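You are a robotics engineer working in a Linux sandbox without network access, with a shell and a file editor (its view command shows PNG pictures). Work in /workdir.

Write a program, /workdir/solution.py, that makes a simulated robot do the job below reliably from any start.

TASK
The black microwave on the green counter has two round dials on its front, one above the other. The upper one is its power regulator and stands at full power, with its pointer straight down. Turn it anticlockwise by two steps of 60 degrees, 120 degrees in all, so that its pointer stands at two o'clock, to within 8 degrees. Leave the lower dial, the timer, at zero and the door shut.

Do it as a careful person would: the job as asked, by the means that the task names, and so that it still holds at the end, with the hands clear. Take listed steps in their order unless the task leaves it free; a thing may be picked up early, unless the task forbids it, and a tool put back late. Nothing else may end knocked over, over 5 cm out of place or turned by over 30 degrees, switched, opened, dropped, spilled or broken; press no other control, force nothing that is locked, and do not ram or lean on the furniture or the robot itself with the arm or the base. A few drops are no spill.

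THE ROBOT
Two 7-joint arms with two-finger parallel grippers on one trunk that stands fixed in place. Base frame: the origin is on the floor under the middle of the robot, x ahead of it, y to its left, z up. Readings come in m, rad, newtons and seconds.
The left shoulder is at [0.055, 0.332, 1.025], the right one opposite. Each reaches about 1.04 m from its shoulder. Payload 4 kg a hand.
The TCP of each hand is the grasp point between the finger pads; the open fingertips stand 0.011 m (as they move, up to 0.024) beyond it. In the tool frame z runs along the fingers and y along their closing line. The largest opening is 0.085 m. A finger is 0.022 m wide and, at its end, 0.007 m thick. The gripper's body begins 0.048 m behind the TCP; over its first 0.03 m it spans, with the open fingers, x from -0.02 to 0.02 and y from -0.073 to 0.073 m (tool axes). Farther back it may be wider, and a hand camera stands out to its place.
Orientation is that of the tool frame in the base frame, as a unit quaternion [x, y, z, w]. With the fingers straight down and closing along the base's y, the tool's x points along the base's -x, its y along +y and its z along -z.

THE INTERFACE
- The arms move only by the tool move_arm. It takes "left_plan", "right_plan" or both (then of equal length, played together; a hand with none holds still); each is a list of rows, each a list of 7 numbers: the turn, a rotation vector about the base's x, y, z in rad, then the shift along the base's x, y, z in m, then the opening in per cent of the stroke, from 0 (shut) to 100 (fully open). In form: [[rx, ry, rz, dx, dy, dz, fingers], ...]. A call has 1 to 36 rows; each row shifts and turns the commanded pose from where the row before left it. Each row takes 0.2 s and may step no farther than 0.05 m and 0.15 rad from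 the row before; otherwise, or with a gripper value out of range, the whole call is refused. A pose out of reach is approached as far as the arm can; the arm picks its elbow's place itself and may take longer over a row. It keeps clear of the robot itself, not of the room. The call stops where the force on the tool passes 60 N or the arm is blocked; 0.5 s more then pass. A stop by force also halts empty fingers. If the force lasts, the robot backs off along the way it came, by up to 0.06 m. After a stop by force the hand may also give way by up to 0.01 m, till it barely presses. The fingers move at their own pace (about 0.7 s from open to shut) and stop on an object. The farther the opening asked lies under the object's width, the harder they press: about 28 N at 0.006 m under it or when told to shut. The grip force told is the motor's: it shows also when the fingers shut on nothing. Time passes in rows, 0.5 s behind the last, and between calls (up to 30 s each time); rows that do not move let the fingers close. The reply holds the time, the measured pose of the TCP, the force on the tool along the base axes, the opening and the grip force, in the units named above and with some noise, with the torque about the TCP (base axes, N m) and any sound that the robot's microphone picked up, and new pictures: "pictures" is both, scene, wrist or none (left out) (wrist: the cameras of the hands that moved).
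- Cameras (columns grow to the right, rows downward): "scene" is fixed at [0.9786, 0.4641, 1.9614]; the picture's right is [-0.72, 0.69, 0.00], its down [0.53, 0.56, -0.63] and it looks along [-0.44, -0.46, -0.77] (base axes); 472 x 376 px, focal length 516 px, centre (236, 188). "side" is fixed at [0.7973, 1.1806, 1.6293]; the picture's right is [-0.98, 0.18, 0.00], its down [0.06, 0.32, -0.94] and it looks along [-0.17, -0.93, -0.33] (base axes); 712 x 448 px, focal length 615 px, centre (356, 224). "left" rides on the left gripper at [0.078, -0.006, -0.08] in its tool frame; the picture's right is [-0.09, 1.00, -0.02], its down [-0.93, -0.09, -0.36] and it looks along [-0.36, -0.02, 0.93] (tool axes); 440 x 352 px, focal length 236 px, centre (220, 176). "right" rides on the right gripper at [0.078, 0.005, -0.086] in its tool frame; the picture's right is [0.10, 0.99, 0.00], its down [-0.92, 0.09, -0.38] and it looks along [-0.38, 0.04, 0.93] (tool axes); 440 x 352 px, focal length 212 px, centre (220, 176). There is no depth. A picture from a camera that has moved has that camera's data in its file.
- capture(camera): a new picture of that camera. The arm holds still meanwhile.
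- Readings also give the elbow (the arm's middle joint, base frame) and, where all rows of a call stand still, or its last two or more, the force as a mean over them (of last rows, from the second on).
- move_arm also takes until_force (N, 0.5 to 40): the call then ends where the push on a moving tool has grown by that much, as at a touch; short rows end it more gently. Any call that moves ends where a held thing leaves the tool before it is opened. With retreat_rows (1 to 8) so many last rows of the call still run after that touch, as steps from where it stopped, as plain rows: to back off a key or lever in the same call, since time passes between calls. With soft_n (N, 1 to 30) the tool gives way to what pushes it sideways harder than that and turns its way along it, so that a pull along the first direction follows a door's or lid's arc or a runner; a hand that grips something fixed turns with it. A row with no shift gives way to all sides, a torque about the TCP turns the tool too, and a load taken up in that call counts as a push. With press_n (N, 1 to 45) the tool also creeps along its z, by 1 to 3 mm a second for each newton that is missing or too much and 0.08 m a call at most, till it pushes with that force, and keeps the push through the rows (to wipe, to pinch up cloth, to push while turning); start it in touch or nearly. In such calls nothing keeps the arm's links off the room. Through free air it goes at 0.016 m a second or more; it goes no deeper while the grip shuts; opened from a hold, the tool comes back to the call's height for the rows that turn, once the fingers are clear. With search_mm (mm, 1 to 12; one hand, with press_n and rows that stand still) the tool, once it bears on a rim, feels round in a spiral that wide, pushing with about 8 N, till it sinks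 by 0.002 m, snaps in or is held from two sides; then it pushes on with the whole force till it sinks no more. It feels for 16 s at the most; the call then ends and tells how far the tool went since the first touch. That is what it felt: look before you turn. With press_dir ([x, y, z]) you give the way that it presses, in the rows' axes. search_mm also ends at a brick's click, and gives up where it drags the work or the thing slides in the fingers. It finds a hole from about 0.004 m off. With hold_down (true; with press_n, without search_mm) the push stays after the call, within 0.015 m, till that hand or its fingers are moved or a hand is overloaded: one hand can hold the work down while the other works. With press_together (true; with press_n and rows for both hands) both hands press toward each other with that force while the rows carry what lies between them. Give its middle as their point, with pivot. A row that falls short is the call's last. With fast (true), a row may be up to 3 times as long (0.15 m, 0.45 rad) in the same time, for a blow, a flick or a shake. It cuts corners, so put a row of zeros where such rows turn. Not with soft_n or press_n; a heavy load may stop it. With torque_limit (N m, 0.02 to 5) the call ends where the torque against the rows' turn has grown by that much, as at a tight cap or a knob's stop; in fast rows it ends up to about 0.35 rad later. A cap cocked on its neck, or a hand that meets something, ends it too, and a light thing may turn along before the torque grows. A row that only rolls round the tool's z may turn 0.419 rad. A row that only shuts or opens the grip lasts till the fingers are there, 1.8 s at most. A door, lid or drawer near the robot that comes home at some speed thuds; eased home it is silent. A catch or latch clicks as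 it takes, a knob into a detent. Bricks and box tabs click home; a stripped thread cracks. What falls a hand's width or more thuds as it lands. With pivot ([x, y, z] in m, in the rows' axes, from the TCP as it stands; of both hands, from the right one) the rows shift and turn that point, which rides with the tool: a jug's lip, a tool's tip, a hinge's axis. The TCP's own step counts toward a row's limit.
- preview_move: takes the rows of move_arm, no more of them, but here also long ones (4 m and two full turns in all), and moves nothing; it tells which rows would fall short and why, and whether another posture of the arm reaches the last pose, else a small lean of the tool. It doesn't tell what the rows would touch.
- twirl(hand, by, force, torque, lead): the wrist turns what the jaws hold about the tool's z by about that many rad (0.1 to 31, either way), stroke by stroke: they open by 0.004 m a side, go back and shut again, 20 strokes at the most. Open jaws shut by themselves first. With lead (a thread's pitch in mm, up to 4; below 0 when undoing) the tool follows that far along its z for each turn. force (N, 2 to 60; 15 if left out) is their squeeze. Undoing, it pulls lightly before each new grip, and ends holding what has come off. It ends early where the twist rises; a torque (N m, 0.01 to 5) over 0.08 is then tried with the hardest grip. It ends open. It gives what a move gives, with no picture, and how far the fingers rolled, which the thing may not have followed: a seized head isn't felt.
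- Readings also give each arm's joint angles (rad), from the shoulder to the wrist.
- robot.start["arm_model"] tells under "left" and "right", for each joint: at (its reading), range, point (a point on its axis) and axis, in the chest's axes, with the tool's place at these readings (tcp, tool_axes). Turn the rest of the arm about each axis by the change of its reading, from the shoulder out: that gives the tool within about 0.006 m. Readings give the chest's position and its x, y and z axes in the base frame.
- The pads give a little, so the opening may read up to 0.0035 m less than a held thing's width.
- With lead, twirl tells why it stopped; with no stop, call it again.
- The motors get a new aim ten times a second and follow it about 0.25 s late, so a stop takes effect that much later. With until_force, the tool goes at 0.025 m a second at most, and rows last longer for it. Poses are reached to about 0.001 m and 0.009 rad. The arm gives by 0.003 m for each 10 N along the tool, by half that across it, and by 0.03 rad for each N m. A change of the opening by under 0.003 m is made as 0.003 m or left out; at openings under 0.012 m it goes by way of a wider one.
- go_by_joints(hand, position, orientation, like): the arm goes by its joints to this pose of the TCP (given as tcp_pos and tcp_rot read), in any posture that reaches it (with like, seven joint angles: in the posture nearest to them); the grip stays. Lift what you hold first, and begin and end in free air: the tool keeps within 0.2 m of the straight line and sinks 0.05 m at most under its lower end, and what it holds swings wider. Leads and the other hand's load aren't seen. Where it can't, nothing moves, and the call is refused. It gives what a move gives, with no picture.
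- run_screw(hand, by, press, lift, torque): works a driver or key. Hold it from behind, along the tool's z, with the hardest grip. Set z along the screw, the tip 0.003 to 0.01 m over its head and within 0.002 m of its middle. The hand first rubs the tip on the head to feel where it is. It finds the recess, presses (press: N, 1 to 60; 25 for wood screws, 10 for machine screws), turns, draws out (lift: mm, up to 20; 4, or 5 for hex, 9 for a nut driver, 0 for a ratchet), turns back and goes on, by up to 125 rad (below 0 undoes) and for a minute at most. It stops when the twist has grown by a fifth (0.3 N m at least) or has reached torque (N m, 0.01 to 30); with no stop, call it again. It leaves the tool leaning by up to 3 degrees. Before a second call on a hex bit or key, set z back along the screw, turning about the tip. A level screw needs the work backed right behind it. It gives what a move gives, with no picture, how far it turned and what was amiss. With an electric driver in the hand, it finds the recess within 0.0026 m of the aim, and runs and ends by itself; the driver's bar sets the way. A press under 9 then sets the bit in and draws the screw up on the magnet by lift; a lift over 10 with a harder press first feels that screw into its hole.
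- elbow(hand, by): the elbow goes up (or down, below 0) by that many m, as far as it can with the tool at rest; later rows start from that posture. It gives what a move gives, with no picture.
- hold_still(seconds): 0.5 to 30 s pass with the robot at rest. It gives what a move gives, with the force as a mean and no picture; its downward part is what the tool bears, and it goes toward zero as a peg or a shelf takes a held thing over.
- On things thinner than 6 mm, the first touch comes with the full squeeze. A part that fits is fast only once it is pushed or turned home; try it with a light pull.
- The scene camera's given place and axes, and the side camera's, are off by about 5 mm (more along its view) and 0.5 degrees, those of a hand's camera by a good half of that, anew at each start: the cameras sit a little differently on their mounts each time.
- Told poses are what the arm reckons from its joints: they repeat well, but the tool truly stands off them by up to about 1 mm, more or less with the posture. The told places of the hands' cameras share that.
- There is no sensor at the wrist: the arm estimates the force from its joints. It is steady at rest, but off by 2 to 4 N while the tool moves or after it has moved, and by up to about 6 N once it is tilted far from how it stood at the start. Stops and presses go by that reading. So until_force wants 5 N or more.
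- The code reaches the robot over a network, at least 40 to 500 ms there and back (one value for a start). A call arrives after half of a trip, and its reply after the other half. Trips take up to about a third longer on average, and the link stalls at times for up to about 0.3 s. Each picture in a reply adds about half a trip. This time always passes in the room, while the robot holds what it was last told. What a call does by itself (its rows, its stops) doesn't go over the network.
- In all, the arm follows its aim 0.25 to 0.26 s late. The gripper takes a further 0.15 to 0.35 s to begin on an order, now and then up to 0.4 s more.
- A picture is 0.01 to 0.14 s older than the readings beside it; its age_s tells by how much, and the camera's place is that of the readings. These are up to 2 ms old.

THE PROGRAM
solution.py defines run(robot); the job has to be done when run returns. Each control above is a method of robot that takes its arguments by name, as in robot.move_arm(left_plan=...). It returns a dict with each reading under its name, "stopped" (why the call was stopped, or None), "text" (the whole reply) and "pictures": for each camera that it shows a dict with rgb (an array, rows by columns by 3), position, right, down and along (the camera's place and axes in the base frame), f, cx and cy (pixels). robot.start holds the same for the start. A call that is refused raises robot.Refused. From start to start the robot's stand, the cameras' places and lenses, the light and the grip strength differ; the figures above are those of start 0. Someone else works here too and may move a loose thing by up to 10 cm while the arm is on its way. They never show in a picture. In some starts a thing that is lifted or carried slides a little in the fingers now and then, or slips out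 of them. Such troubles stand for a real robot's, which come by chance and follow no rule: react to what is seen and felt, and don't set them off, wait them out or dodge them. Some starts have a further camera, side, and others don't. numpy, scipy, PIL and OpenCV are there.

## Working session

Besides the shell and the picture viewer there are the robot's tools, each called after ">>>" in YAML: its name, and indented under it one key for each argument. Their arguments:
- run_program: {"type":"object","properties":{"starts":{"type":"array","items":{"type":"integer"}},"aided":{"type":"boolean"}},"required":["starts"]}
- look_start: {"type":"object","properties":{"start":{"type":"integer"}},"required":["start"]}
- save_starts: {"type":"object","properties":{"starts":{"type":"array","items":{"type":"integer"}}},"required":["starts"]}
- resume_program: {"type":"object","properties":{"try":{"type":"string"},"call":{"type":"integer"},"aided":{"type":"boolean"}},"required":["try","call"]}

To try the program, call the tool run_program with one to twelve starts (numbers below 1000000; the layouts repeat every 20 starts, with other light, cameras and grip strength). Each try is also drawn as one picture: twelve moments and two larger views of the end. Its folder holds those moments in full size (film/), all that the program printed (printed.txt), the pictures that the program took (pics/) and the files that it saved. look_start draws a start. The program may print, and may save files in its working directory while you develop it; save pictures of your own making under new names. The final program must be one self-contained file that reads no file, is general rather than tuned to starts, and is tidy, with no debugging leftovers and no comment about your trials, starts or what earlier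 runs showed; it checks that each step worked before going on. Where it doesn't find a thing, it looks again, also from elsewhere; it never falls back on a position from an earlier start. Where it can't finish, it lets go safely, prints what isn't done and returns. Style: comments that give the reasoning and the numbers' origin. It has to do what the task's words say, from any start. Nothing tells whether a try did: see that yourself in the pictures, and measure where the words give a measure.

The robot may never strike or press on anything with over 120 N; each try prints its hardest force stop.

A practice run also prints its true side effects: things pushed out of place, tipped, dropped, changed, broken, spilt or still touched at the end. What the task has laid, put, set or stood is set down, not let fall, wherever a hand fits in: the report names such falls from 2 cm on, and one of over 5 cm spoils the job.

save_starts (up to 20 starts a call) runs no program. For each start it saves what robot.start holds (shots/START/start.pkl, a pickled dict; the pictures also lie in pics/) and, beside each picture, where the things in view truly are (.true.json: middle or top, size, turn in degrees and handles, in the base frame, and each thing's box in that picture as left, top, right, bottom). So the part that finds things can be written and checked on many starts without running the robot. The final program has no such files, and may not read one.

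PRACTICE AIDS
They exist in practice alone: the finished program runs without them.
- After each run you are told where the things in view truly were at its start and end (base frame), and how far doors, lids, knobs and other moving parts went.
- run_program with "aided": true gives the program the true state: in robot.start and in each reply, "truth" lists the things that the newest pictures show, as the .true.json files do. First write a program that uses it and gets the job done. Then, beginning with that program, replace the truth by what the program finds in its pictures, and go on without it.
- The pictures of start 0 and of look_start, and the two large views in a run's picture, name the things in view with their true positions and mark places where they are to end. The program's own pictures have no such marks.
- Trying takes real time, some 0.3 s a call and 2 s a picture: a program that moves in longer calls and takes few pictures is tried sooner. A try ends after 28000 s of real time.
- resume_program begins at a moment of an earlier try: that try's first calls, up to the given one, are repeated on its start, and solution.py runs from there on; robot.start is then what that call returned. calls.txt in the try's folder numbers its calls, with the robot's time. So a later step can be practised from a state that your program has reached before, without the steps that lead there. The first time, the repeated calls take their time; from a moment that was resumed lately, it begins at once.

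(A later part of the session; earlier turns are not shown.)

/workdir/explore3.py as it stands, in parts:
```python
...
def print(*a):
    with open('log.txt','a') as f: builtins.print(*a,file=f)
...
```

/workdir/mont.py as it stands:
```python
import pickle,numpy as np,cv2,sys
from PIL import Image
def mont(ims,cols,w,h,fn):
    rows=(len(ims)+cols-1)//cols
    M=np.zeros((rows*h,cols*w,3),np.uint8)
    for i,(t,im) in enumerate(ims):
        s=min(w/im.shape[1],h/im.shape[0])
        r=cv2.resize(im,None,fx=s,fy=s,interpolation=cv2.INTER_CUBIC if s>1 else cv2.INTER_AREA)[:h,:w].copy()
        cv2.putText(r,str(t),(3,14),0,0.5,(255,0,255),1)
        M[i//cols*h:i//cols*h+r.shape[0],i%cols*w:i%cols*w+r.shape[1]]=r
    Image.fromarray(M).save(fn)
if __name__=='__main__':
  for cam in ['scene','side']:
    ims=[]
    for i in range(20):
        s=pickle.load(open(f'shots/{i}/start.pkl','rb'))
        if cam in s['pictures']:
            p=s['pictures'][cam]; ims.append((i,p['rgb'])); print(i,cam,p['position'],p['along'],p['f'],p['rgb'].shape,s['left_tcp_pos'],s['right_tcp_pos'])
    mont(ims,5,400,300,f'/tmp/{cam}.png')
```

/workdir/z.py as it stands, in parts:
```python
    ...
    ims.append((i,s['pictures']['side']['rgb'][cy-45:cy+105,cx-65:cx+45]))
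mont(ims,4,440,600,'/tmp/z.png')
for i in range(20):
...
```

```bash
cd /workdir; cat > solution.py <<'E'
"""Turn the microwave's power dial from six o'clock to two o'clock.

The right hand does the job with its own camera, since the fixed cameras may
see the microwave's front edge-on or from behind.

1. Find two bright discs, one above the other on a dark panel, from two places.
2. Measure the upper disc's place and the way the panel faces from close by.
3. Stand on the dial's axis and look at three rolls of the wrist. That centres
   the tool whatever the error of the camera's mount, and reads the pointer.
4. Feel for the dial's face, pinch the grip rib that runs across it, and roll
   the wrist. The flat pads hold the rib square, so it follows the roll.
5. Let go, read the pointer again, correct it if need be, and draw back.

Pointer angles are in degrees, clockwise from twelve o'clock as the robot sees
them. Everything else is in m, rad and N.
"""
from dataclasses import dataclass

import cv2
import numpy as np
from scipy import ndimage, optimize
from scipy.spatial.transform import Rotation

UP = np.array([0.0, 0.0, 1.0])

# The task's figures. Half of its 8 degrees is kept for the error of the reading.
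FULL_POWER, TARGET, STEP, TOLERANCE = 180.0, 60.0, 60.0, 4.0

# The microwave's proportions in radii of a dial's face, as measured in pictures
# of it and by touch. The radius itself is measured anew, as sizes vary.
DIAL_SPACING = 5.3      # between the two dials' centres
FACE_HEIGHT = 1.15      # of the face over the panel
RIB_HEIGHT = 0.55       # of the rib over the face
RIB_WIDTH = 0.48
RADIUS_RANGE = (0.014, 0.024)   # about 0.019 m, give or take a quarter

# The gripper, from its data: the stroke, and how far nearly shut fingertips
# stand beyond the TCP.
STROKE, TIP = 0.085, 0.024
# Rows stay a tenth under move_arm's limits of 0.05 m and 0.15 rad.
ROW_SHIFT, ROW_TURN, MAX_ROWS = 0.045, 0.135, 36
# With the TCP this far before the face, the fingertips clear the rib and the
# door's handle (0.03 m proud of the face) and do not hide the dial.
STANDOFF = 0.07
# A direction this far from the tool's z, toward the fingers, is in the middle of
# the part of the hand camera's picture that the fingers leave free (0 to 0.6 rad).
CLEAR_SIGHT = 0.3
# Above the 6 N by which the estimated force may be off, yet a light touch.
TOUCH_FORCE = 9.0
# N m. Well over a detent and the estimate's noise (0.3 together); more is a stop.
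TORQUE_LIMIT = 0.8


class Trouble(Exception):
    """A step did not work."""


@dataclass
class Dial:
    centre: np.ndarray  # of its round face
    radius: float
    yaw: float          # heading of its axis, which is level and points into the panel

    @property
    def axis(self):
        return heading(self.yaw)


# ------------------------------------------------------------------ geometry

def heading(yaw):
    return np.array([np.cos(yaw), np.sin(yaw), 0.0])


def rightward(yaw):
    return np.array([np.sin(yaw), -np.cos(yaw), 0.0])


def unit(vector):
    return vector / np.linalg.norm(vector)


def facing(yaw, pitch=0.0, roll=0.0):
    """Tool orientation: fingers level along the heading and camera on top, then
    pitched (down above 0) and rolled (clockwise above 0)."""
    level = Rotation.from_matrix([[0, 0, 1], [0, -1, 0], [1, 0, 0]])
    return Rotation.from_euler("ZYX", [yaw, pitch, roll]) * level


def roll_for(pointer):
    """The roll at which the pads lie flat on the rib at this pointer angle."""
    return np.radians(pointer - FULL_POWER)


def on_plane(origin, yaw, right, up):
    """Points of the upright plane through origin that lies across the heading."""
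    right, up = np.broadcast_arrays(right, up)
    return origin + right[..., None] * rightward(yaw) + up[..., None] * UP


def meet(sights):
    """The point nearest to some lines of sight, each (view, point on the line),
    and by how much the worst line misses it.

    The camera's sideways error on its mount is solved for as well. It shows only
    if the views differ in roll; otherwise a weak prior keeps it at zero (the
    weight is a sight's noise, 0.3 mm, over the mount's stated error, 3 mm)."""
    rows, sides = [np.hstack([np.zeros((2, 3)), 0.1 * np.eye(2)])], [np.zeros(2)]
    for view, point in sights:
        ray = unit(point - view.eye)
        across = np.eye(3) - np.outer(ray, ray)
        rows.append(across @ np.hstack([np.eye(3), -view.tool.as_matrix()[:, :2]]))
        sides.append(across @ view.eye)
    rows, sides = np.vstack(rows), np.concatenate(sides)
    solved = np.linalg.lstsq(rows, sides, rcond=None)[0]
    misses = (rows @ solved - sides)[2:].reshape(-1, 3)
    return solved[:3], np.linalg.norm(misses, axis=1).max()


# -------------------------------------------------------------------- vision

class View:
    """A picture of the hand camera, with the tool's orientation at that time."""

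    def __init__(self, picture, tool):
        self.tool = tool
        self.eye = np.array(picture["position"], float)
        self.axes = np.array([picture[k] for k in ("right", "down", "along")], float)
        self.f, self.cx, self.cy = (float(picture[k]) for k in ("f", "cx", "cy"))
        # In the logarithm a contrast is the same in any light. The 12 grey
        # levels that are added keep the grain in black parts from counting.
        grey = np.asarray(picture["rgb"], np.float32).mean(axis=2)
        self.tone = np.log(grey + 12.0)

    def sample(self, points, image=None, outside=None):
        """The picture's values where these points of the room appear."""
        local = (points - self.eye) @ self.axes.T
        depth = np.maximum(local[..., 2], 1e-3)
        pixels = [self.cy - 0.5 + self.f * local[..., 1] / depth,
                  self.cx - 0.5 + self.f * local[..., 0] / depth]
        border = {"mode": "nearest"} if outside is None else {"cval": outside}
        return ndimage.map_coordinates(self.tone if image is None else image,
                                       pixels, order=1, **border)


def disc_contrast(image, radius):
    """At each pixel, how much brighter a disc there is than the ring round it.

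    Of eight sectors the three poorest count, so bars and corners score nothing."""
    reach = int(np.ceil(2.2 * radius))
    y, x = np.mgrid[-reach:reach + 1, -reach:reach + 1]
    distance = np.hypot(x, y) / radius
    sector = np.round(np.arctan2(y, x) / (np.pi / 4)).astype(int) % 8
    contrasts = []
    for k in range(8):
        inner = (sector == k) & (distance > 0.3) & (distance < 1.0)
        outer = (sector == k) & (distance > 1.1) & (distance < 2.2)
        kernel = inner / inner.sum() - outer / outer.sum()
        contrasts.append(cv2.filter2D(image, -1, kernel.astype(np.float32)))
    return np.sort(contrasts, axis=0)[:3].mean(axis=0)


def find_pairs(view, yaw):
    """Likely pairs of dials as (score, upper, lower), best first; upper and lower
    are points on the lines of sight to them.

    The picture is redrawn on an upright plane 1 m ahead, where dials are round
    and one is straight above the other, at scales that make a dial 5 px in radius
    for each distance from 0.2 to 0.75 m."""
    radius, pairs = 5.0, []
    origin = view.eye + heading(yaw)
    for distance in np.geomspace(0.2, 0.75, 15):
        pixel = np.mean(RADIUS_RANGE) / distance / radius
        # The plane's extent covers the camera's field of view, which dips.
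        points = on_plane(origin, yaw, np.arange(-1.2, 1.2, pixel)[None, :],
                          np.arange(0.7, -1.3, -pixel)[:, None])
        smooth = cv2.GaussianBlur(view.tone, (0, 0), max(0.3, 0.4 * pixel * view.f))
        # Outside the picture all counts as bright, so that no disc ends there.
        discs = disc_contrast(view.sample(points, smooth, float(smooth.max())), radius)
        beside = ndimage.maximum_filter1d(discs, 3, axis=1)
        for spacing in np.round(DIAL_SPACING * radius).astype(int) + np.arange(-2, 3):
            both = np.sqrt(np.maximum(discs[:-spacing], 0) * np.maximum(beside[spacing:], 0))
            # Bare metal is far more than a sixth brighter than the black panel.
            peaks = (both == ndimage.maximum_filter(both, 7)) & (both > 0.15)
            pairs += [(both[row, column], points[row, column], points[row + spacing, column])
                      for row, column in zip(*np.nonzero(peaks))]
    distinct = []
    for pair in sorted(pairs, key=lambda pair: -pair[0]):
        size = (pair[1][2] - pair[2][2]) / DIAL_SPACING
        if all(np.linalg.norm(pair[1] - other[1]) > size for other in distinct):
            distinct.append(pair)
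    return distinct[:3]


def match_pairs(first, second, yaw):
    """The upper dial of the best pair that two views agree on, or None."""
    best, best_score = None, 0.0
    others = find_pairs(second, yaw)
    for one in find_pairs(first, yaw):
        for other in others:
            upper, upper_miss = meet([(first, one[1]), (second, other[1])])
            lower, lower_miss = meet([(first, one[2]), (second, other[2])])
            radius = (upper[2] - lower[2]) / DIAL_SPACING
            score = one[0] * other[0]
            # 5 mm is about three pixels at this range.
            if (max(upper_miss, lower_miss) < 0.005 and score > best_score
                    and RADIUS_RANGE[0] < radius < RADIUS_RANGE[1]):
                best, best_score = Dial(upper, radius, yaw), score
    return best


def fit_face(view, dial):
    """Fit a circle to the rim of the face near where it is expected.

    Gives (centre, radius) in the face's supposed plane, or None if no rim shows.
    Lengths in here are in radii of the dial."""
    angles = np.linspace(0, 2 * np.pi, 72, endpoint=False)
    cos, sin = np.cos(angles), np.sin(angles)
    smooth = cv2.GaussianBlur(view.tone, (0, 0), 0.7)

    def darkening(image, x, y, radius, span):
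        """How much darker it gets outward across a circle, at each angle."""
        inner, outer = (view.sample(on_plane(dial.centre, dial.yaw, dial.radius * (x + r * cos),
                                             dial.radius * (y + r * sin)), image)
                        for r in (radius - span, radius + span))
        return inner - outer

    # Coarse search. Capping the contrast makes a whole rim win over a glint.
    shifts = np.arange(-0.72, 0.73, 0.06)
    grid = np.stack(np.meshgrid(shifts, shifts, np.arange(0.85, 1.16, 0.05)), -1).reshape(-1, 3)
    votes = np.tanh(darkening(smooth, *grid.T[..., None], 0.08) / 0.3).mean(axis=1)
    circle = grid[votes.argmax()]

    # Fine fit to the steepest fall along each spoke. The ends of the rib and the
    # printed marks spoil some spokes, which the robust loss leaves out.
    brightness = np.exp(smooth)
    for reach in (0.15, 0.08):
        radii = circle[2] + np.linspace(-reach, reach, 31)
        edge = radii[darkening(brightness, *circle[:2], radii[:, None], 0.04).argmax(axis=0)]
        x, y = circle[0] + edge * cos, circle[1] + edge * sin
        clear = darkening(smooth, *circle[:2], edge, 0.08) > 0.1
        if clear.mean() < 0.5:
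            return None
        fit = optimize.least_squares(
            lambda c: np.hypot(x[clear] - c[0], y[clear] - c[1]) - c[2],
            circle, loss="cauchy", f_scale=0.02)
        circle = fit.x
    # Half of the rim has to lie on the circle, to about a pixel.
    if np.sum(np.abs(fit.fun) < 0.05) < 0.5 * len(angles):
        return None
    return on_plane(dial.centre, dial.yaw, *(dial.radius * circle[:2])), dial.radius * circle[2]


def locate_face(views, dial):
    """The dial with its centre and radius measured in these views."""
    fits = [(view, fit) for view in views if (fit := fit_face(view, dial)) is not None]
    if len(fits) < 2:
        raise Trouble("the dial's rim does not show from close by")
    centre, miss = meet([(view, fit[0]) for view, fit in fits])
    if miss > 0.002:    # about three pixels at this range
        raise Trouble("the close views disagree on the dial's place")
    radius = np.mean([fit[1] * np.linalg.norm(centre - view.eye) / np.linalg.norm(fit[0] - view.eye)
                      for view, fit in fits])
    if not RADIUS_RANGE[0] < radius < RADIUS_RANGE[1]:
        raise Trouble("what was taken for the dial has another size")
    return Dial(centre, radius, dial.yaw)


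def panel_yaw(views, dial):
    """The heading of the plane on which two views of the panel's print and seams
    coincide best. The dial's axis is square to that plane."""
    details = [cv2.GaussianBlur(v.tone, (0, 0), 0.8) - cv2.GaussianBlur(v.tone, (0, 0), 2.5)
               for v in views]
    # The control panel with the seam of the door, in radii from the upper dial.
    right, up = dial.radius * np.mgrid[-3.3:2.3:0.04, -8.0:3.4:0.04]
    foot = dial.centre + FACE_HEIGHT * dial.radius * dial.axis
    # The dials stand out of the plane: leave out what they hide in either view.
    flat = np.ones(right.shape, bool)
    for view in views:
        for below in (0.0, DIAL_SPACING):
            for height in np.linspace(0.0, FACE_HEIGHT + RIB_HEIGHT, 4):
                ray = foot - dial.radius * (below * UP + height * dial.axis) - view.eye
                stretch = (foot - view.eye) @ dial.axis / (ray @ dial.axis)
                hidden = view.eye + stretch * ray - foot
                flat &= (np.hypot(right - hidden @ rightward(dial.yaw), up - hidden[2])
                         > 1.1 * stretch * dial.radius)
    right, up = right[flat], up[flat]

    def mismatch(guess):
        """Of a plane turned by guess[0] degrees and set guess[1] mm deeper."""
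        points = on_plane(foot + guess[1] / 1000 * dial.axis, dial.yaw + np.radians(guess[0]), right, up)
        a, b = (v.sample(points, detail, 0.0) for v, detail in zip(views, details))
        return -(a @ b) / np.sqrt((a @ a) * (b @ b) + 1e-9)

    coarse = min(((turn, deeper) for turn in range(-21, 22, 3) for deeper in range(-6, 7)), key=mismatch)
    fine = optimize.minimize(mismatch, coarse, method="Nelder-Mead", options={
        "initial_simplex": np.array(coarse) + [[0, 0], [1.5, 0], [0, 0.5]], "xatol": 0.03})
    if -fine.fun < 0.4:     # unrelated pictures correlate at about 0
        raise Trouble("the panel's print does not match between the views")
    return dial.yaw + np.radians(fine.x[0])


def read_pointer(views, dial):
    """The pointer's angle, from the long edges of the rib that bears it.

    The rib looks alike after half a turn. The scale runs from twelve o'clock round
    the right side to six, which settles that except near its two ends; there the
    white mark on the rib tells which end is the pointer."""
    angles = np.radians(np.arange(0.0, 180.0, 0.5))
    sharpness, tops = np.zeros(len(angles)), []

    def on_rib(view, top, angle, along, across):
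        right = along * np.sin(angle) + across * np.cos(angle)
        up = along * np.cos(angle) - across * np.sin(angle)
        return view.sample(on_plane(top, dial.yaw, dial.radius * right, dial.radius * up))

    for view in views:
        fit = fit_face(view, dial)
        if fit is None:
            continue
        top = fit[0] - RIB_HEIGHT * dial.radius * dial.axis
        tops.append((view, top))
        # Averaged along the right direction, the rib's edges stay sharp.
        profiles = on_rib(view, top, angles[:, None, None], np.linspace(-0.7, 0.7, 36)[:, None],
                          np.linspace(-0.36, 0.36, 25)).mean(axis=1)
        energy = (np.diff(profiles, axis=1) ** 2).sum(axis=1)
        sharpness += energy / energy.mean()
    if not tops or sharpness.max() < 2.0 * sharpness.mean():
        raise Trouble("the dial's rib does not show")
    angle = angles[sharpness.argmax()]

    def mark(direction):
        """How much brighter the middle of the rib is than its sides at this end."""
        strips = [on_rib(view, top, direction, np.linspace(0.5, 0.85, 8)[:, None],
                         np.array([-0.14, 0.0, 0.14])).mean(axis=0) for view, top in tops]
        return np.mean(strips, axis=0) @ [-0.5, 1.0, -0.5]

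    on_scale = [a for a in angle + np.pi * np.array([-1, 0, 1])
                if -STEP / 4 < np.degrees(a) < FULL_POWER + STEP / 4]
    return float(np.degrees(max(on_scale, key=mark)))


# -------------------------------------------------------------------- motion

class Arm:
    """One arm, with the pose last commanded, to which move_arm's rows are added."""

    def __init__(self, robot, hand):
        self.robot, self.hand = robot, hand
        self.opening = STROKE
        self.take(robot.start)
        self.aim, self.aim_rotation = self.position, self.rotation
        self.mount = self.rotation.inv().apply(
            np.array(robot.start["pictures"][hand]["position"]) - self.position)

    def take(self, reply):
        self.position = np.array(reply[self.hand + "_tcp_pos"], float)
        self.rotation = Rotation.from_quat(reply[self.hand + "_tcp_rot"])
        self.gap = reply[self.hand + "_finger_gap"]
        self.force = np.array(reply[self.hand + "_ft_force"], float)

    def move(self, shift=(0, 0, 0), turn=(0, 0, 0), row_shift=ROW_SHIFT, rest=1, **limits):
        """Shift and turn in even rows, then rest. Gives why it stopped short, or None."""
        shift, turn = np.array(shift, float), np.array(turn, float)
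        count = int(np.ceil(max(np.linalg.norm(shift) / row_shift, np.linalg.norm(turn) / ROW_TURN)))
        fingers = min(100.0, 100.0 * self.opening / STROKE)
        row = [float(v) for v in (*turn / max(count, 1), *shift / max(count, 1), fingers)]
        rows = [row] * count + [[0.0] * 6 + row[6:]] * rest
        self.aim = self.aim + shift
        self.aim_rotation = Rotation.from_rotvec(turn) * self.aim_rotation
        stopped = None
        while rows and not stopped:
            reply = self.robot.move_arm(**{self.hand + "_plan": rows[:MAX_ROWS]}, **limits)
            self.take(reply)
            rows, stopped = rows[MAX_ROWS:], reply["stopped"]
        # Five times the accuracy with which poses are reached.
        if not stopped and (np.linalg.norm(self.position - self.aim) > 0.005
                            or (self.rotation * self.aim_rotation.inv()).magnitude() > 0.045):
            stopped = "it fell short of the pose"
        if stopped:
            self.aim, self.aim_rotation = self.position, self.rotation
        return stopped

    def go(self, position, rotation=None, **options):
        """Go straight to a pose through free air."""
        turn = np.zeros(3) if rotation is None else (rotation * self.aim_rotation.inv()).as_rotvec()
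        stopped = self.move(position - self.aim, turn, **options)
        if stopped:
            raise Trouble(f"the {self.hand} arm did not get through: {stopped}")

    def go_by_joints(self, position, rotation, like):
        reply = self.robot.go_by_joints(hand=self.hand, position=position.tolist(),
                                        orientation=rotation.as_quat().tolist(), like=like)
        self.take(reply)
        self.aim, self.aim_rotation = self.position, self.rotation
        if reply["stopped"]:
            raise Trouble(f"the {self.hand} arm did not get through: {reply['stopped']}")

    def set_opening(self, opening):
        self.opening = opening
        self.move(rest=3)

    def look(self):
        return View(self.robot.capture(camera=self.hand)["pictures"][self.hand], self.rotation)

    def look_from(self, eye, rotation):
        self.go(eye - rotation.apply(self.mount), rotation)
        return self.look()


# ------------------------------------------------------------------- the job

# Where the right hand looks out from: before the chest, 0.1 m over the shoulders
# and so over any counter, and as far back as the elbow folds with the hand level.
LOOKOUT, LOOKOUT_YAW = np.array([0.54, -0.08, 1.12]), 0.15
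# Its posture there: elbow up, clear of counter and wall, and the last joint near
# the middle of its range, which leaves room for the roll of 120 degrees.
POSTURE = [0.6, 0.4, -0.33, 2.4, -0.76, -1.4, 0.34]


def make_room(left):
    """Put the idle left hand before its own shoulder, out of the right arm's way."""
    if left.position[1] < 0.32:
        left.go(np.array([left.position[0], 0.35, left.position[2]]))


def face_forward(arm):
    """Bring the hand from pointing down to the lookout."""
    # First unfold the wrist in free air before the shoulder. Where the joints find no
    # way on from there, tip the hand farther forward and ask again.
    for place in ([0.44, -0.20, 1.20], [0.50, -0.15, 1.24], [0.54, -0.10, 1.20]):
        arm.go(np.array(place), Rotation.from_euler("y", -0.3) * arm.aim_rotation, rest=0)
        try:
            return arm.go_by_joints(LOOKOUT, facing(LOOKOUT_YAW), POSTURE)
        except arm.robot.Refused:
            continue
    arm.go(LOOKOUT, facing(LOOKOUT_YAW))


def search(arm):
    """Look round from the lookout; yield each place where the power dial may be."""
    # Ahead first, then lower and higher, then to the sides; the views overlap by half.
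    for swing, pitch in ((0, 0), (0, 0.3), (0, -0.25), (0.45, 0.1), (-0.55, 0.1),
                         (0.45, -0.2), (-0.55, -0.2)):
        arm.go(LOOKOUT, facing(LOOKOUT_YAW + swing, pitch))
        first = arm.look()
        # The robot stands before the counter, so the front is at first taken to face it.
        for _, upper, lower in find_pairs(first, 0.0):
            # The range is unknown so far: step sideways only, to get it by parallax.
            eye = first.eye + [0.0, 0.1, 0.0]
            guess = DIAL_SPACING * np.mean(RADIUS_RANGE) / (upper[2] - lower[2])
            sight = unit(first.eye + guess * ((upper + lower) / 2 - first.eye) - eye)
            second = arm.look_from(eye, facing(np.arctan2(sight[1], sight[0]),
                                               -np.arcsin(sight[2]) - CLEAR_SIGHT))
            dial = match_pairs(first, second, 0.0)
            if dial is not None:
                yield dial


def survey(arm, dial):
    """Measure the dial's place and axis in a close stereo pair."""
    # From 0.2 m, a little above the dial and tipped up, the whole panel is in the
    # picture over the fingers. Both views share one orientation, so that the
    # error of the camera's mount does not bend the result.
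    middle = dial.centre - 0.2 * dial.axis + 0.03 * UP
    views = [arm.look_from(middle + side * rightward(dial.yaw), facing(dial.yaw, -0.1))
             for side in (-0.05, 0.05)]
    dial = locate_face(views, dial)
    dial.yaw = panel_yaw(views, dial)
    return locate_face(views, dial)


def inspect(arm, dial):
    """Look from the dial's axis at each roll of the turn, which also shows that the
    wrist can make it. Gives the dial as measured and its pointer's angle."""
    arm.opening = STROKE
    views = []
    for pointer in (TARGET, TARGET + STEP, FULL_POWER):
        arm.go(dial.centre - STANDOFF * dial.axis, facing(dial.yaw, roll=roll_for(pointer)))
        views.append(arm.look())
    dial = locate_face(views, dial)
    return dial, read_pointer(views, dial)


def straddle(dial):
    """An opening that leaves 6 mm on each side of the rib and still puts both
    fingertips over the face."""
    return RIB_WIDTH * dial.radius + 0.012


def grip_rib(arm, dial, pointer):
    """Feel for the face with a finger on each side of the rib, then pinch the rib."""
    on_face = dial.centre - TIP * dial.axis
    # Only along the axis does the error of the camera's mount remain: allow it
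    # 12 mm, four times the stated figure, before the rib and beyond the face.
    doubt = 0.012
    arm.opening = straddle(dial)
    arm.go(dial.centre - STANDOFF * dial.axis, facing(dial.yaw, roll=roll_for(pointer)), rest=4)
    arm.go(on_face - (RIB_HEIGHT * dial.radius + doubt) * dial.axis, row_shift=0.01)
    # The estimated force can jump in free air, so a touch counts once a second push
    # gets no more than 1.5 mm farther. Rows of 1.5 mm keep the overshoot small.
    for _ in range(5):
        before = arm.position
        left_over = (on_face - arm.aim) @ dial.axis + doubt
        if left_over <= 0 or not arm.move(left_over * dial.axis, row_shift=0.0015, rest=0,
                                          until_force=TOUCH_FORCE):
            raise Trouble("the fingers did not meet the dial's face")
        if (arm.position - before) @ dial.axis < 0.0015:
            break
    # Lift off by 2 mm so that the tips do not rub, and return onto the axis.
    depth = (arm.position - dial.centre) @ dial.axis - 0.002
    print("DBG touch", round(depth + 0.002 + TIP, 4))
    arm.go(dial.centre + depth * dial.axis)
    arm.set_opening(0.0)
    # The pads give by up to 3.5 mm; any other gap is not the rib.
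    if abs(arm.gap - RIB_WIDTH * dial.radius) > 0.004:
        raise Trouble(f"the fingers shut to {arm.gap:.4f} m, not on the rib")


def turn_rib(arm, dial, pointer):
    """Roll the held rib to the target, one step of the dial at a time."""
    steps = max(1, round(abs(TARGET - pointer) / STEP))
    print("DBG force", arm.force, arm.gap)
    for _ in range(steps):
        stopped = arm.move(turn=np.radians(TARGET - pointer) / steps * dial.axis, rest=2,
                           torque_limit=TORQUE_LIMIT)
        print("DBG force", arm.force, arm.gap)
        if stopped:
            print(f"The turn ended early: {stopped}")
            return


def let_go(arm, dial):
    """Open just clear of the rib and back straight off, without turning."""
    arm.set_opening(straddle(dial))
    too_near = (arm.aim - dial.centre) @ dial.axis + STANDOFF
    if too_near > 0:
        arm.go(arm.aim - too_near * dial.axis, row_shift=0.01, rest=0)


def draw_back(arm, dial):
    """Take the hand straight back from the microwave, as far as the lookout."""
    distance = (arm.aim - LOOKOUT) @ dial.axis - 0.05
    if distance > 0:
        arm.move(-distance * dial.axis)


def set_power(arm, dial):
    """Turn the dial until its pointer is seen at the target; gives that reading."""
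    dial, pointer = inspect(arm, survey(arm, dial))
    for _ in range(3):
        print(f"The pointer stands at {pointer:.1f} degrees.")
        print("DBG", dial)
        if abs(pointer - TARGET) <= TOLERANCE:
            break
        try:
            grip_rib(arm, dial, pointer)
            turn_rib(arm, dial, pointer)
        except Trouble as trouble:
            print(f"No grip: {trouble}.")
        finally:
            let_go(arm, dial)
        dial, pointer = inspect(arm, dial)
    return pointer


def run(robot):
    reason = "the microwave's dials were not found"
    try:
        make_room(Arm(robot, "left"))
        arm = Arm(robot, "right")
        face_forward(arm)
        for dial in search(arm):
            try:
                pointer = set_power(arm, dial)
            except Trouble as trouble:
                reason = trouble
                print(f"Looking again: {trouble}.")
                continue
            finally:
                draw_back(arm, dial)
            if abs(pointer - TARGET) <= TOLERANCE:
                print(f"Done: the pointer stands at {pointer:.1f} degrees, at two o'clock.")
                return
            reason = f"its pointer stays at {pointer:.1f} degrees"
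            break
    except (Trouble, robot.Refused) as trouble:
        reason = trouble
    print(f"Not done: the power dial is not known to be at two o'clock; {reason}.")
E
cat > off.py <<'E'
import pickle,glob,numpy as np,time,sys
import solution as S
from scipy.spatial.transform import Rotation as Rot
np.set_printoptions(precision=1,suppress=True)
for f in sorted(glob.glob('runs/00[34]*/shots.pkl')):
    d=pickle.load(open(f,'rb'));t=d['t']
    V=lambda tag:[S.View(s['pic'],Rot.from_quat(s['quat'])) for s in d['shots'] if s['tag']==tag]
    th={x['name']:x for s in d['shots'] for x in s['truth']}
    sp=t['centre'][2]-th['microwave timer dial']['centre'][2]
    piv=np.array(t['pivot']);dv=np.array(th['microwave door']['pivot'])-piv; yaw=np.arctan2(-dv[0],dv[1])
    face=piv-0.223*sp*S.heading(yaw)
    far=V('far');t0=time.process_time()
    print(f.split('/')[1],[[round(float(p[0]),2) for p in S.find_pairs(v,0)] for v in far],end=' ')
    dial=S.match_pairs(*far,0)
    if dial is None: print('NONE',end=' '); dial=S.Dial(face,sp/5.3,0)
    print((dial.centre-face)*1e3,end=' ')
    try:
        mid=V('mid');dial=S.locate_face(mid,dial);dial.yaw=S.panel_yaw(mid,dial);dial=S.locate_face(mid,dial)
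        print((dial.centre-face)*1e3,'yaw %.1f err %.1f'%(np.degrees(yaw),np.degrees(dial.yaw-yaw)),'sp/r %.2f'%(sp/dial.radius),end=' ')
        ro=V('roll');dial=S.locate_face(ro,dial);e=dial.centre-face
        print(np.array([e@S.heading(yaw),e@S.rightward(yaw),e[2]])*1e3,'%.2f'%(sp/dial.radius),S.read_pointer(ro,dial),[S.read_pointer([v],dial) for v in ro+V('front')],'%.1fs'%(time.process_time()-t0))
    except S.Trouble as e: print('TROUBLE',e)
E
python3 off.py
```

```text
003_start0 [[0.72, 0.32, 0.29], [0.77, 0.36, 0.32]] [ 1.5  0.5 -2.6] [-2.5 -0.4 -0.9] yaw -1.9 err -0.4 sp/r 5.29 [-5.1 -0.2  0.5] 5.39 179.5 [179.5, 0.0, 179.5, 179.5, 59.99999999999999] 6.7s
003_start1 [[0.65, 0.36, 0.28], [0.6, 0.42, 0.36]] [ 1.5  8.2 -1.8] [ 7.2 -1.5 -4.3] yaw -6.0 err 0.5 sp/r 5.22 [ 0.   1.6 -0.7] 5.44 180.0 [180.0, 179.5, 179.5, 180.0, 58.00000000000001] 6.7s
003_start6 [[0.51, 0.31, 0.3], [0.61, 0.42, 0.35]] [-1.4  3.5  7.4] [ 2.4 -2.5 -2.7] yaw 5.1 err -0.5 sp/r 5.11 [-2.2 -0.5 -0.9] 5.28 180.5 [181.0, 180.0, 0.5, 179.5, 58.5] 6.1s
004_start11 [[0.71, 0.35, 0.25], [0.71, 0.47, 0.35]] [-14.3  -2.5   8.6] [-3.3  1.1  0.1] yaw 5.1 err -5.6 sp/r 5.28 [ 0.2 -1.6 -1.1] 5.23 180.0 [0.0, 0.0, 181.0] 5.7s
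004_start13 [[0.64, 0.34, 0.32], [0.62, 0.4, 0.35]] [ 5.4  2.7 -5.1] [-0.6  0.6 -3.9] yaw 2.1 err -1.2 sp/r 5.25 [-8.  -0.6  0. ] 5.55 180.0 [179.5, 0.5, 180.0] 5.2s
004_start14 [[0.7, 0.4, 0.33], [0.71, 0.38, 0.33]] [-11.3  -1.8   4.8] [-1.1  0.9  0.9] yaw 6.0 err -6.3 sp/r 5.25 [ 0.7 -0.3  0.2] 5.28 180.0 [0.0, 0.0, 180.5] 4.4s
004_start19 [[0.74, 0.38, 0.3], [0.76, 0.43, 0.4]] [ 5.1 -2.5 -2.5] [ 0.5 -3.2 -2.9] yaw 5.2 err -5.0 sp/r 5.31 [-4.2  0.3 -0.2] 5.53 180.0 [180.0, -0.49999999999999434, 180.0] 4.8s
004_start2 [[0.72, 0.28, 0.27], [0.69, 0.38, 0.35]] [-13.9   1.7   4.2] [ 6.8  2.5 -1.1] yaw -4.5 err -4.0 sp/r 5.15 [ 1.8 -0.1  0.3] 5.44 180.0 [-0.49999999999999434, -0.49999999999999434, 180.5] 4.4s
004_start3 [[0.77, 0.32, 0.26], [0.81, 0.32, 0.32]] [-0.9  1.1 -2.6] [ 8.5  1.6 -1. ] yaw 0.8 err -0.9 sp/r 5.29 [3.8 0.5 0.7] 5.46 180.0 [0.0, 179.5, 180.0] 4.9s
004_start35 [[0.68, 0.36, 0.34], [0.67, 0.44, 0.36]] [ 0.2 -3.5  5.8] [-1.9 -2.1  4.1] yaw -1.3 err -0.0 sp/r 5.27 [ 5.1 -0.4  0.9] 5.03 180.5 [0.5, 0.5, 180.0] 4.8s
004_start5 [[0.79, 0.33, 0.33], [0.73, 0.38, 0.37]] [-1.2  4.7 -3.2] [ 4.3  1.6 -1.3] yaw -4.4 err -3.7 sp/r 5.27 [0.2 0.7 0.7] 5.48 179.5 [-0.49999999999999434, 0.0, 179.0] 4.4s
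004_start7 [[0.66, 0.26, 0.25], [0.69, 0.25, 0.25]] [-0.5 -0.8  0.7] [ 3.5  3.2 -0. ] yaw -3.7 err -1.3 sp/r 5.25 [-0.2 -1.3  1.2] 5.42 179.5 [0.0, 0.0, 179.0] 4.7s
004_start8 [[0.75, 0.4, 0.35], [0.66, 0.45, 0.32]] [-1.   1.4 -5.4] [ 0.6  1.  -5.4] yaw -5.7 err -2.9 sp/r 5.22 [-9.4 -0.1 -0.1] 5.64 180.0 [1.0, 0.0, 180.0] 4.3s
004_start9 [[0.61, 0.31, 0.24], [0.61, 0.42, 0.34]] [7.6 5.9 0.1] [ 6.6  1.6 -3.7] yaw 4.2 err -4.6 sp/r 5.23 [-1.3 -1.4 -0.2] 5.61 180.5 [0.0, 0.0, 180.5] 4.2s
```

```bash
cd /workdir; cat > data.py <<'E'
import pickle,glob,numpy as np
import solution as S
from scipy.spatial.transform import Rotation as Rot
np.set_printoptions(precision=1,suppress=True)
def sets(pat='runs/00[34]*/shots.pkl'):
  for f in sorted(glob.glob(pat)):
    d=pickle.load(open(f,'rb'));t=d['t']
    def V(tag):
        out=[]
        for s in d['shots']:
            if s['tag']==tag:
                v=S.View(s['pic'],Rot.from_quat(s['quat']));v.rgb=s['pic']['rgb'];out.append(v)
        return out
    th={x['name']:x for s in d['shots'] for x in s['truth']}
    sp=t['centre'][2]-th['microwave timer dial']['centre'][2]
    piv=np.array(t['pivot']);dv=np.array(th['microwave door']['pivot'])-piv; yaw=np.arctan2(-dv[0],dv[1])
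    yield f.split('/')[1],V,S.Dial(piv-0.223*sp*S.heading(yaw),sp/5.3,yaw)
E
python3 - <<'E'
import sys; sys.path.insert(0,'/workdir')
from data import *
from mont import mont
import cv2
ims=[]
for n,V,T in sets():
    if n in ('004_start11','004_start2','004_start19'):
        r,u=np.meshgrid(np.arange(-8,4,0.03),np.arange(4.5,-9.5,-0.03))
        for v in V('mid'):
            P=S.on_plane(T.centre+1.18*T.radius*T.axis,T.yaw,r*T.radius,u*T.radius)
            im=np.dstack([v.sample(P,v.rgb[...,c],0) for c in range(3)])
            im=(255*(im/255.)**0.6).astype(np.uint8)
            cv2.rectangle(im,(int(4.7/.03),int(1.1/.03)),(int(10.3/.03),int(12.5/.03)),(255,0,0))
            ims.append((n,im))
        v=V('far')[1];im=v.rgb.copy()
        for s,a,b in S.find_pairs(v,0):
            q=[]
            for p in (a,b):
                l=v.axes@(p-v.eye);q.append((int(v.cx+v.f*l[0]/l[2]),int(v.cy+v.f*l[1]/l[2])))
            cv2.line(im,q[0],q[1],(255,0,0));cv2.putText(im,'%.2f'%s,q[0],0,0.4,(0,255,255))
        ims.append((n,im))
mont(ims,5,400,466,'/tmp/z.png')
E
```

```text
(no output)
```

View /tmp/z.png

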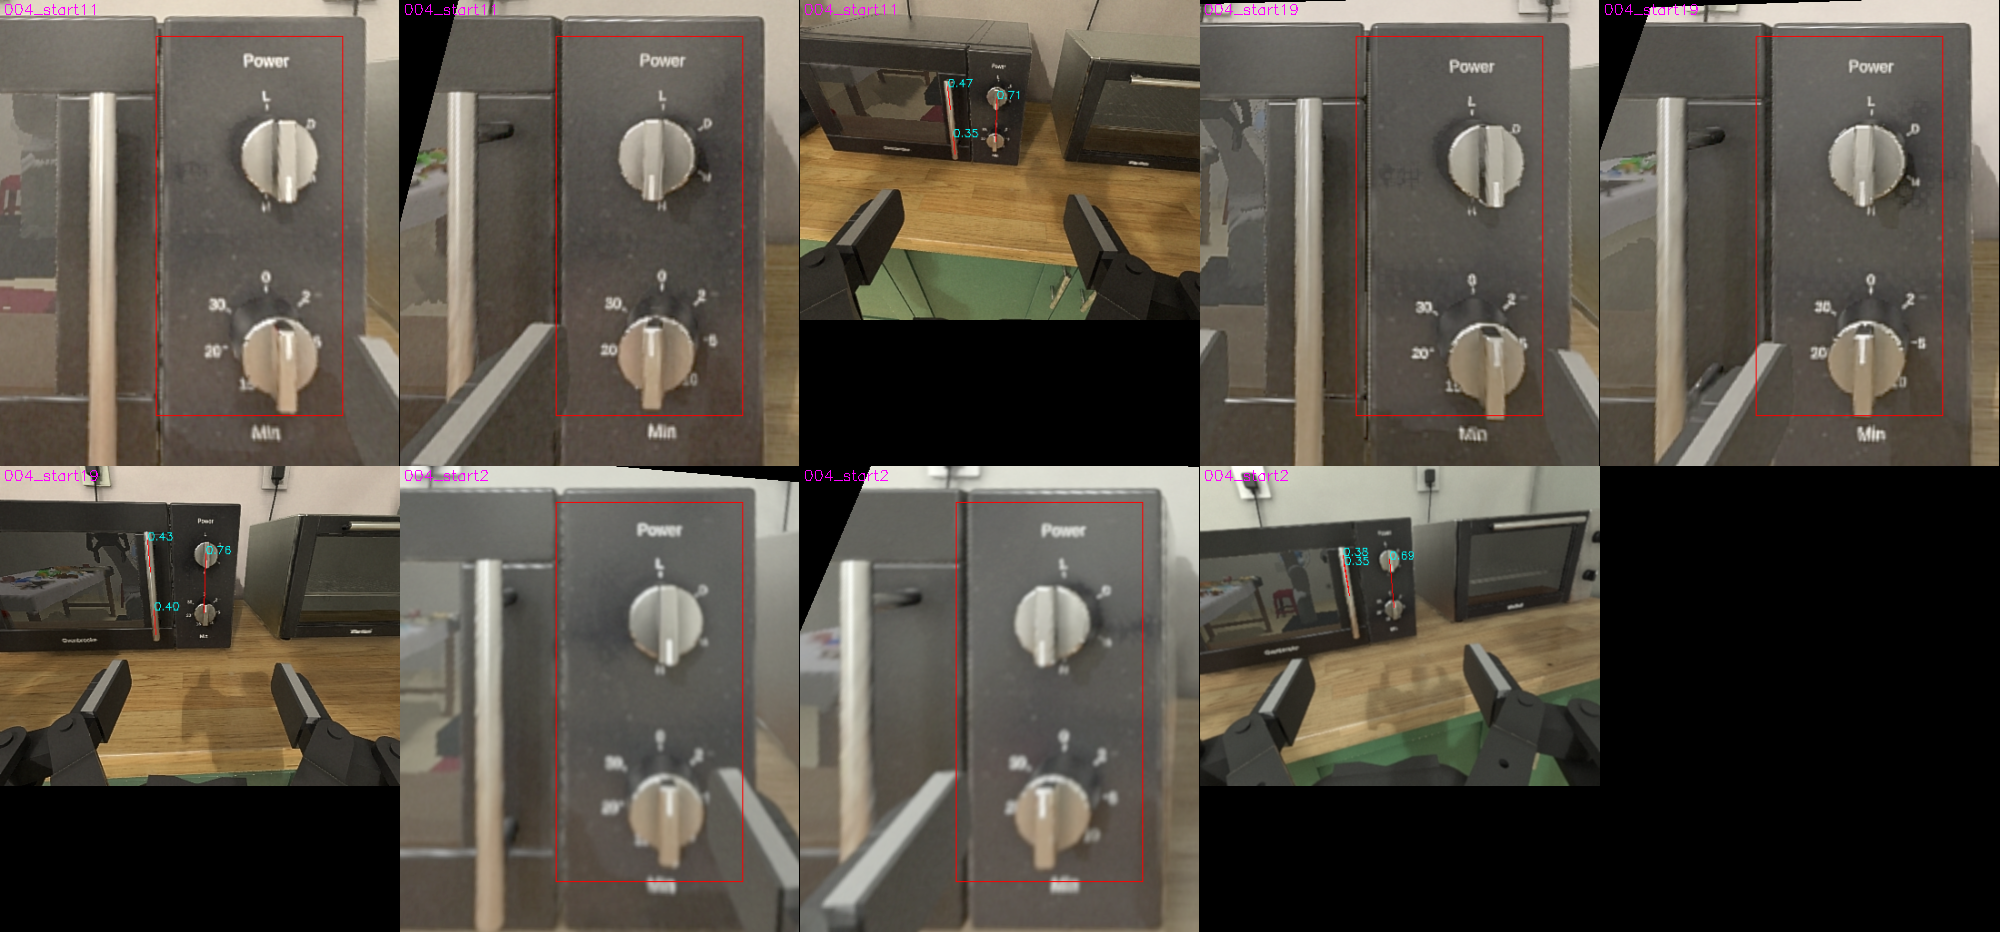

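```bash
cd /workdir; python3 - <<'E'
s=open('solution.py').read()
a=s.index('def panel_yaw'); b=s.index('def read_pointer')
s=s[:a]+'''def front_yaw(views, dial):
    """The heading square to the microwave's front, which is that of the dial's axis.

    Redrawn on a plane of the right heading, the long edges of the housing and the
    window are level: averaged along the rows, they stay sharp."""
    foot = dial.centre + FACE_HEIGHT * dial.radius * dial.axis
    # The front reaches so many radii from the upper dial; the door is on the left.
    right = dial.radius * np.arange(-20.0, 3.0, 0.15)[None, :]
    up = dial.radius * np.arange(-10.5, 5.0, 0.04)[:, None]
    yaws = np.radians(np.arange(-25.0, 25.1, 0.5))
    sharpness = np.zeros(len(yaws))
    for view in views:
        smooth = cv2.GaussianBlur(view.tone, (0, 0), 1.0)
        energy = []
        for yaw in yaws:
            front = view.sample(on_plane(foot, yaw, right, up), smooth, np.nan)
            # Capping the contrast lets an edge count by its length.
            edges = np.tanh(np.nan_to_num(np.diff(front, axis=0)) / 0.03)
            energy.append((edges.mean(axis=1) ** 2).sum())
        sharpness += energy
    if sharpness.max() < 1.3 * np.median(sharpness):
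        raise Trouble("the edges of the microwave's front do not show")
    global DBG; DBG=sharpness.max()/np.median(sharpness)
    return float(yaws[sharpness.argmax()])


'''+s[b:]
s=s.replace('''        discs = disc_contrast(view.sample(points, smooth, float(smooth.max())), radius)
        beside = ndimage.maximum_filter1d(discs, 3, axis=1)
''','''        image = view.sample(points, smooth, float(smooth.max()))
        discs = np.maximum(disc_contrast(image, radius), 0)
        beside = ndimage.maximum_filter1d(discs, 3, axis=1)
        patches = cv2.blur(image, (7, 7))
''').replace('''            both = np.sqrt(np.maximum(discs[:-spacing], 0) * np.maximum(beside[spacing:], 0))
''','''            both = np.sqrt(discs[:-spacing] * beside[spacing:])
            # Unlike two spots on the door's handle, the dials have dark panel between them.
            between = patches[spacing // 2:][:len(both)]
            both = np.minimum(both, np.minimum(patches[:-spacing], patches[spacing:]) - between)
''')
open('solution.py','w').write(s)
E
cat > off.py <<'E'
from data import *
import time
for n,V,T in sets():
    far=V('far');mid=V('mid');ro=V('roll');t0=time.process_time()
    print(n,[[round(float(p[0]),2) for p in S.find_pairs(v,0)] for v in far],end=' ')
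    dial=S.match_pairs(*far,0)
    Y=lambda vs:round(float(np.degrees(S.front_yaw(vs,dial)-T.yaw)),1)
    try:
        print('yaw',[Y([v]) for v in far],Y(far),round(S.DBG,1),Y(far+mid),end=' ')
        dial.yaw=S.front_yaw(far,dial)
        dial=S.locate_face(mid,dial);dial=S.locate_face(mid+ro,dial);e=dial.centre-T.centre
        print(np.array([e@T.axis,e@S.rightward(T.yaw),e[2]])*1e3,'%.2f'%(T.radius/dial.radius),'%.1fs'%(time.process_time()-t0))
    except S.Trouble as e: print('TROUBLE',e)
E
python3 off.py
```

```text
003_start0 [[0.67, 0.16, 0.15], [0.71, 0.17, 0.17]] yaw [0.9, 0.4] 0.4 1.9 0.4 [-2.4 -0.2  0.5] 1.00 10.2s
003_start1 [[0.65, 0.25], [0.51, 0.16]] yaw [1.0, 1.0] 1.0 3.5 0.5 TROUBLE the dial's rim does not show from close by
003_start6 [[0.51, 0.31, 0.21], [0.61, 0.25, 0.16]] yaw [0.9, 0.9] 0.9 2.1 0.4 [ 1.9 -0.5 -0.9] 0.97 9.9s
004_start11 [[0.69, 0.24, 0.18], [0.67, 0.2]] yaw [-0.1, -0.1] -0.1 3.9 -0.1 [-2.  -1.6 -1.3] 0.99 11.0s
004_start13 [[0.6, 0.2, 0.19], [0.58, 0.22, 0.16]] yaw [0.4, 0.4] 0.4 1.6 0.4 [-0.9 -0.5 -0.1] 1.00 10.2s
004_start14 [[0.69, 0.2, 0.19], [0.71]] yaw [-0.5, -1.5] -1.5 2.1 -0.5 [-0.6 -0.2  0.2] 0.99 9.1s
004_start19 [[0.71, 0.16], [0.69, 0.2, 0.17]] yaw [0.3, 0.3] 0.3 2.0 0.3 [ 0.5  0.3 -0.3] 1.00 9.2s
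004_start2 [[0.69, 0.17, 0.16], [0.67, 0.25, 0.2]] yaw [1.0, 2.0] 1.5 1.5 0.5 [5.8 0.2 0.5] 0.99 8.5s
004_start3 [[0.72, 0.16], [0.77, 0.18, 0.16]] yaw [0.7, 0.2] 0.2 2.1 0.2 [7.5 0.7 0.9] 1.01 9.7s
004_start35 [[0.63, 0.28, 0.19], [0.61, 0.21, 0.19]] yaw [-0.7, -0.2] -0.2 1.7 -0.2 [-1.1 -0.4  0.7] 0.98 10.1s
004_start5 [[0.79, 0.17, 0.17], [0.72, 0.28, 0.19]] yaw [0.4, 0.9] 0.9 2.0 0.4 [4.2 0.8 0.7] 1.00 9.1s
004_start7 [[0.56, 0.24, 0.21], [0.69, 0.19, 0.17]] yaw [0.7, 0.7] 0.7 3.3 0.7 [ 2.7 -1.4  1.4] 1.00 8.8s
004_start8 [[0.73, 0.2], [0.66, 0.23, 0.18]] yaw [0.2, 0.2] 0.2 1.8 0.2 [ 0.4 -0.1 -0.2] 1.00 8.0s
004_start9 [[0.61, 0.22, 0.19], [0.61, 0.21, 0.21]] yaw [0.3, -0.2] -0.2 3.7 -0.2 [ 5.8 -1.2 -0.3] 1.00 8.1s
```

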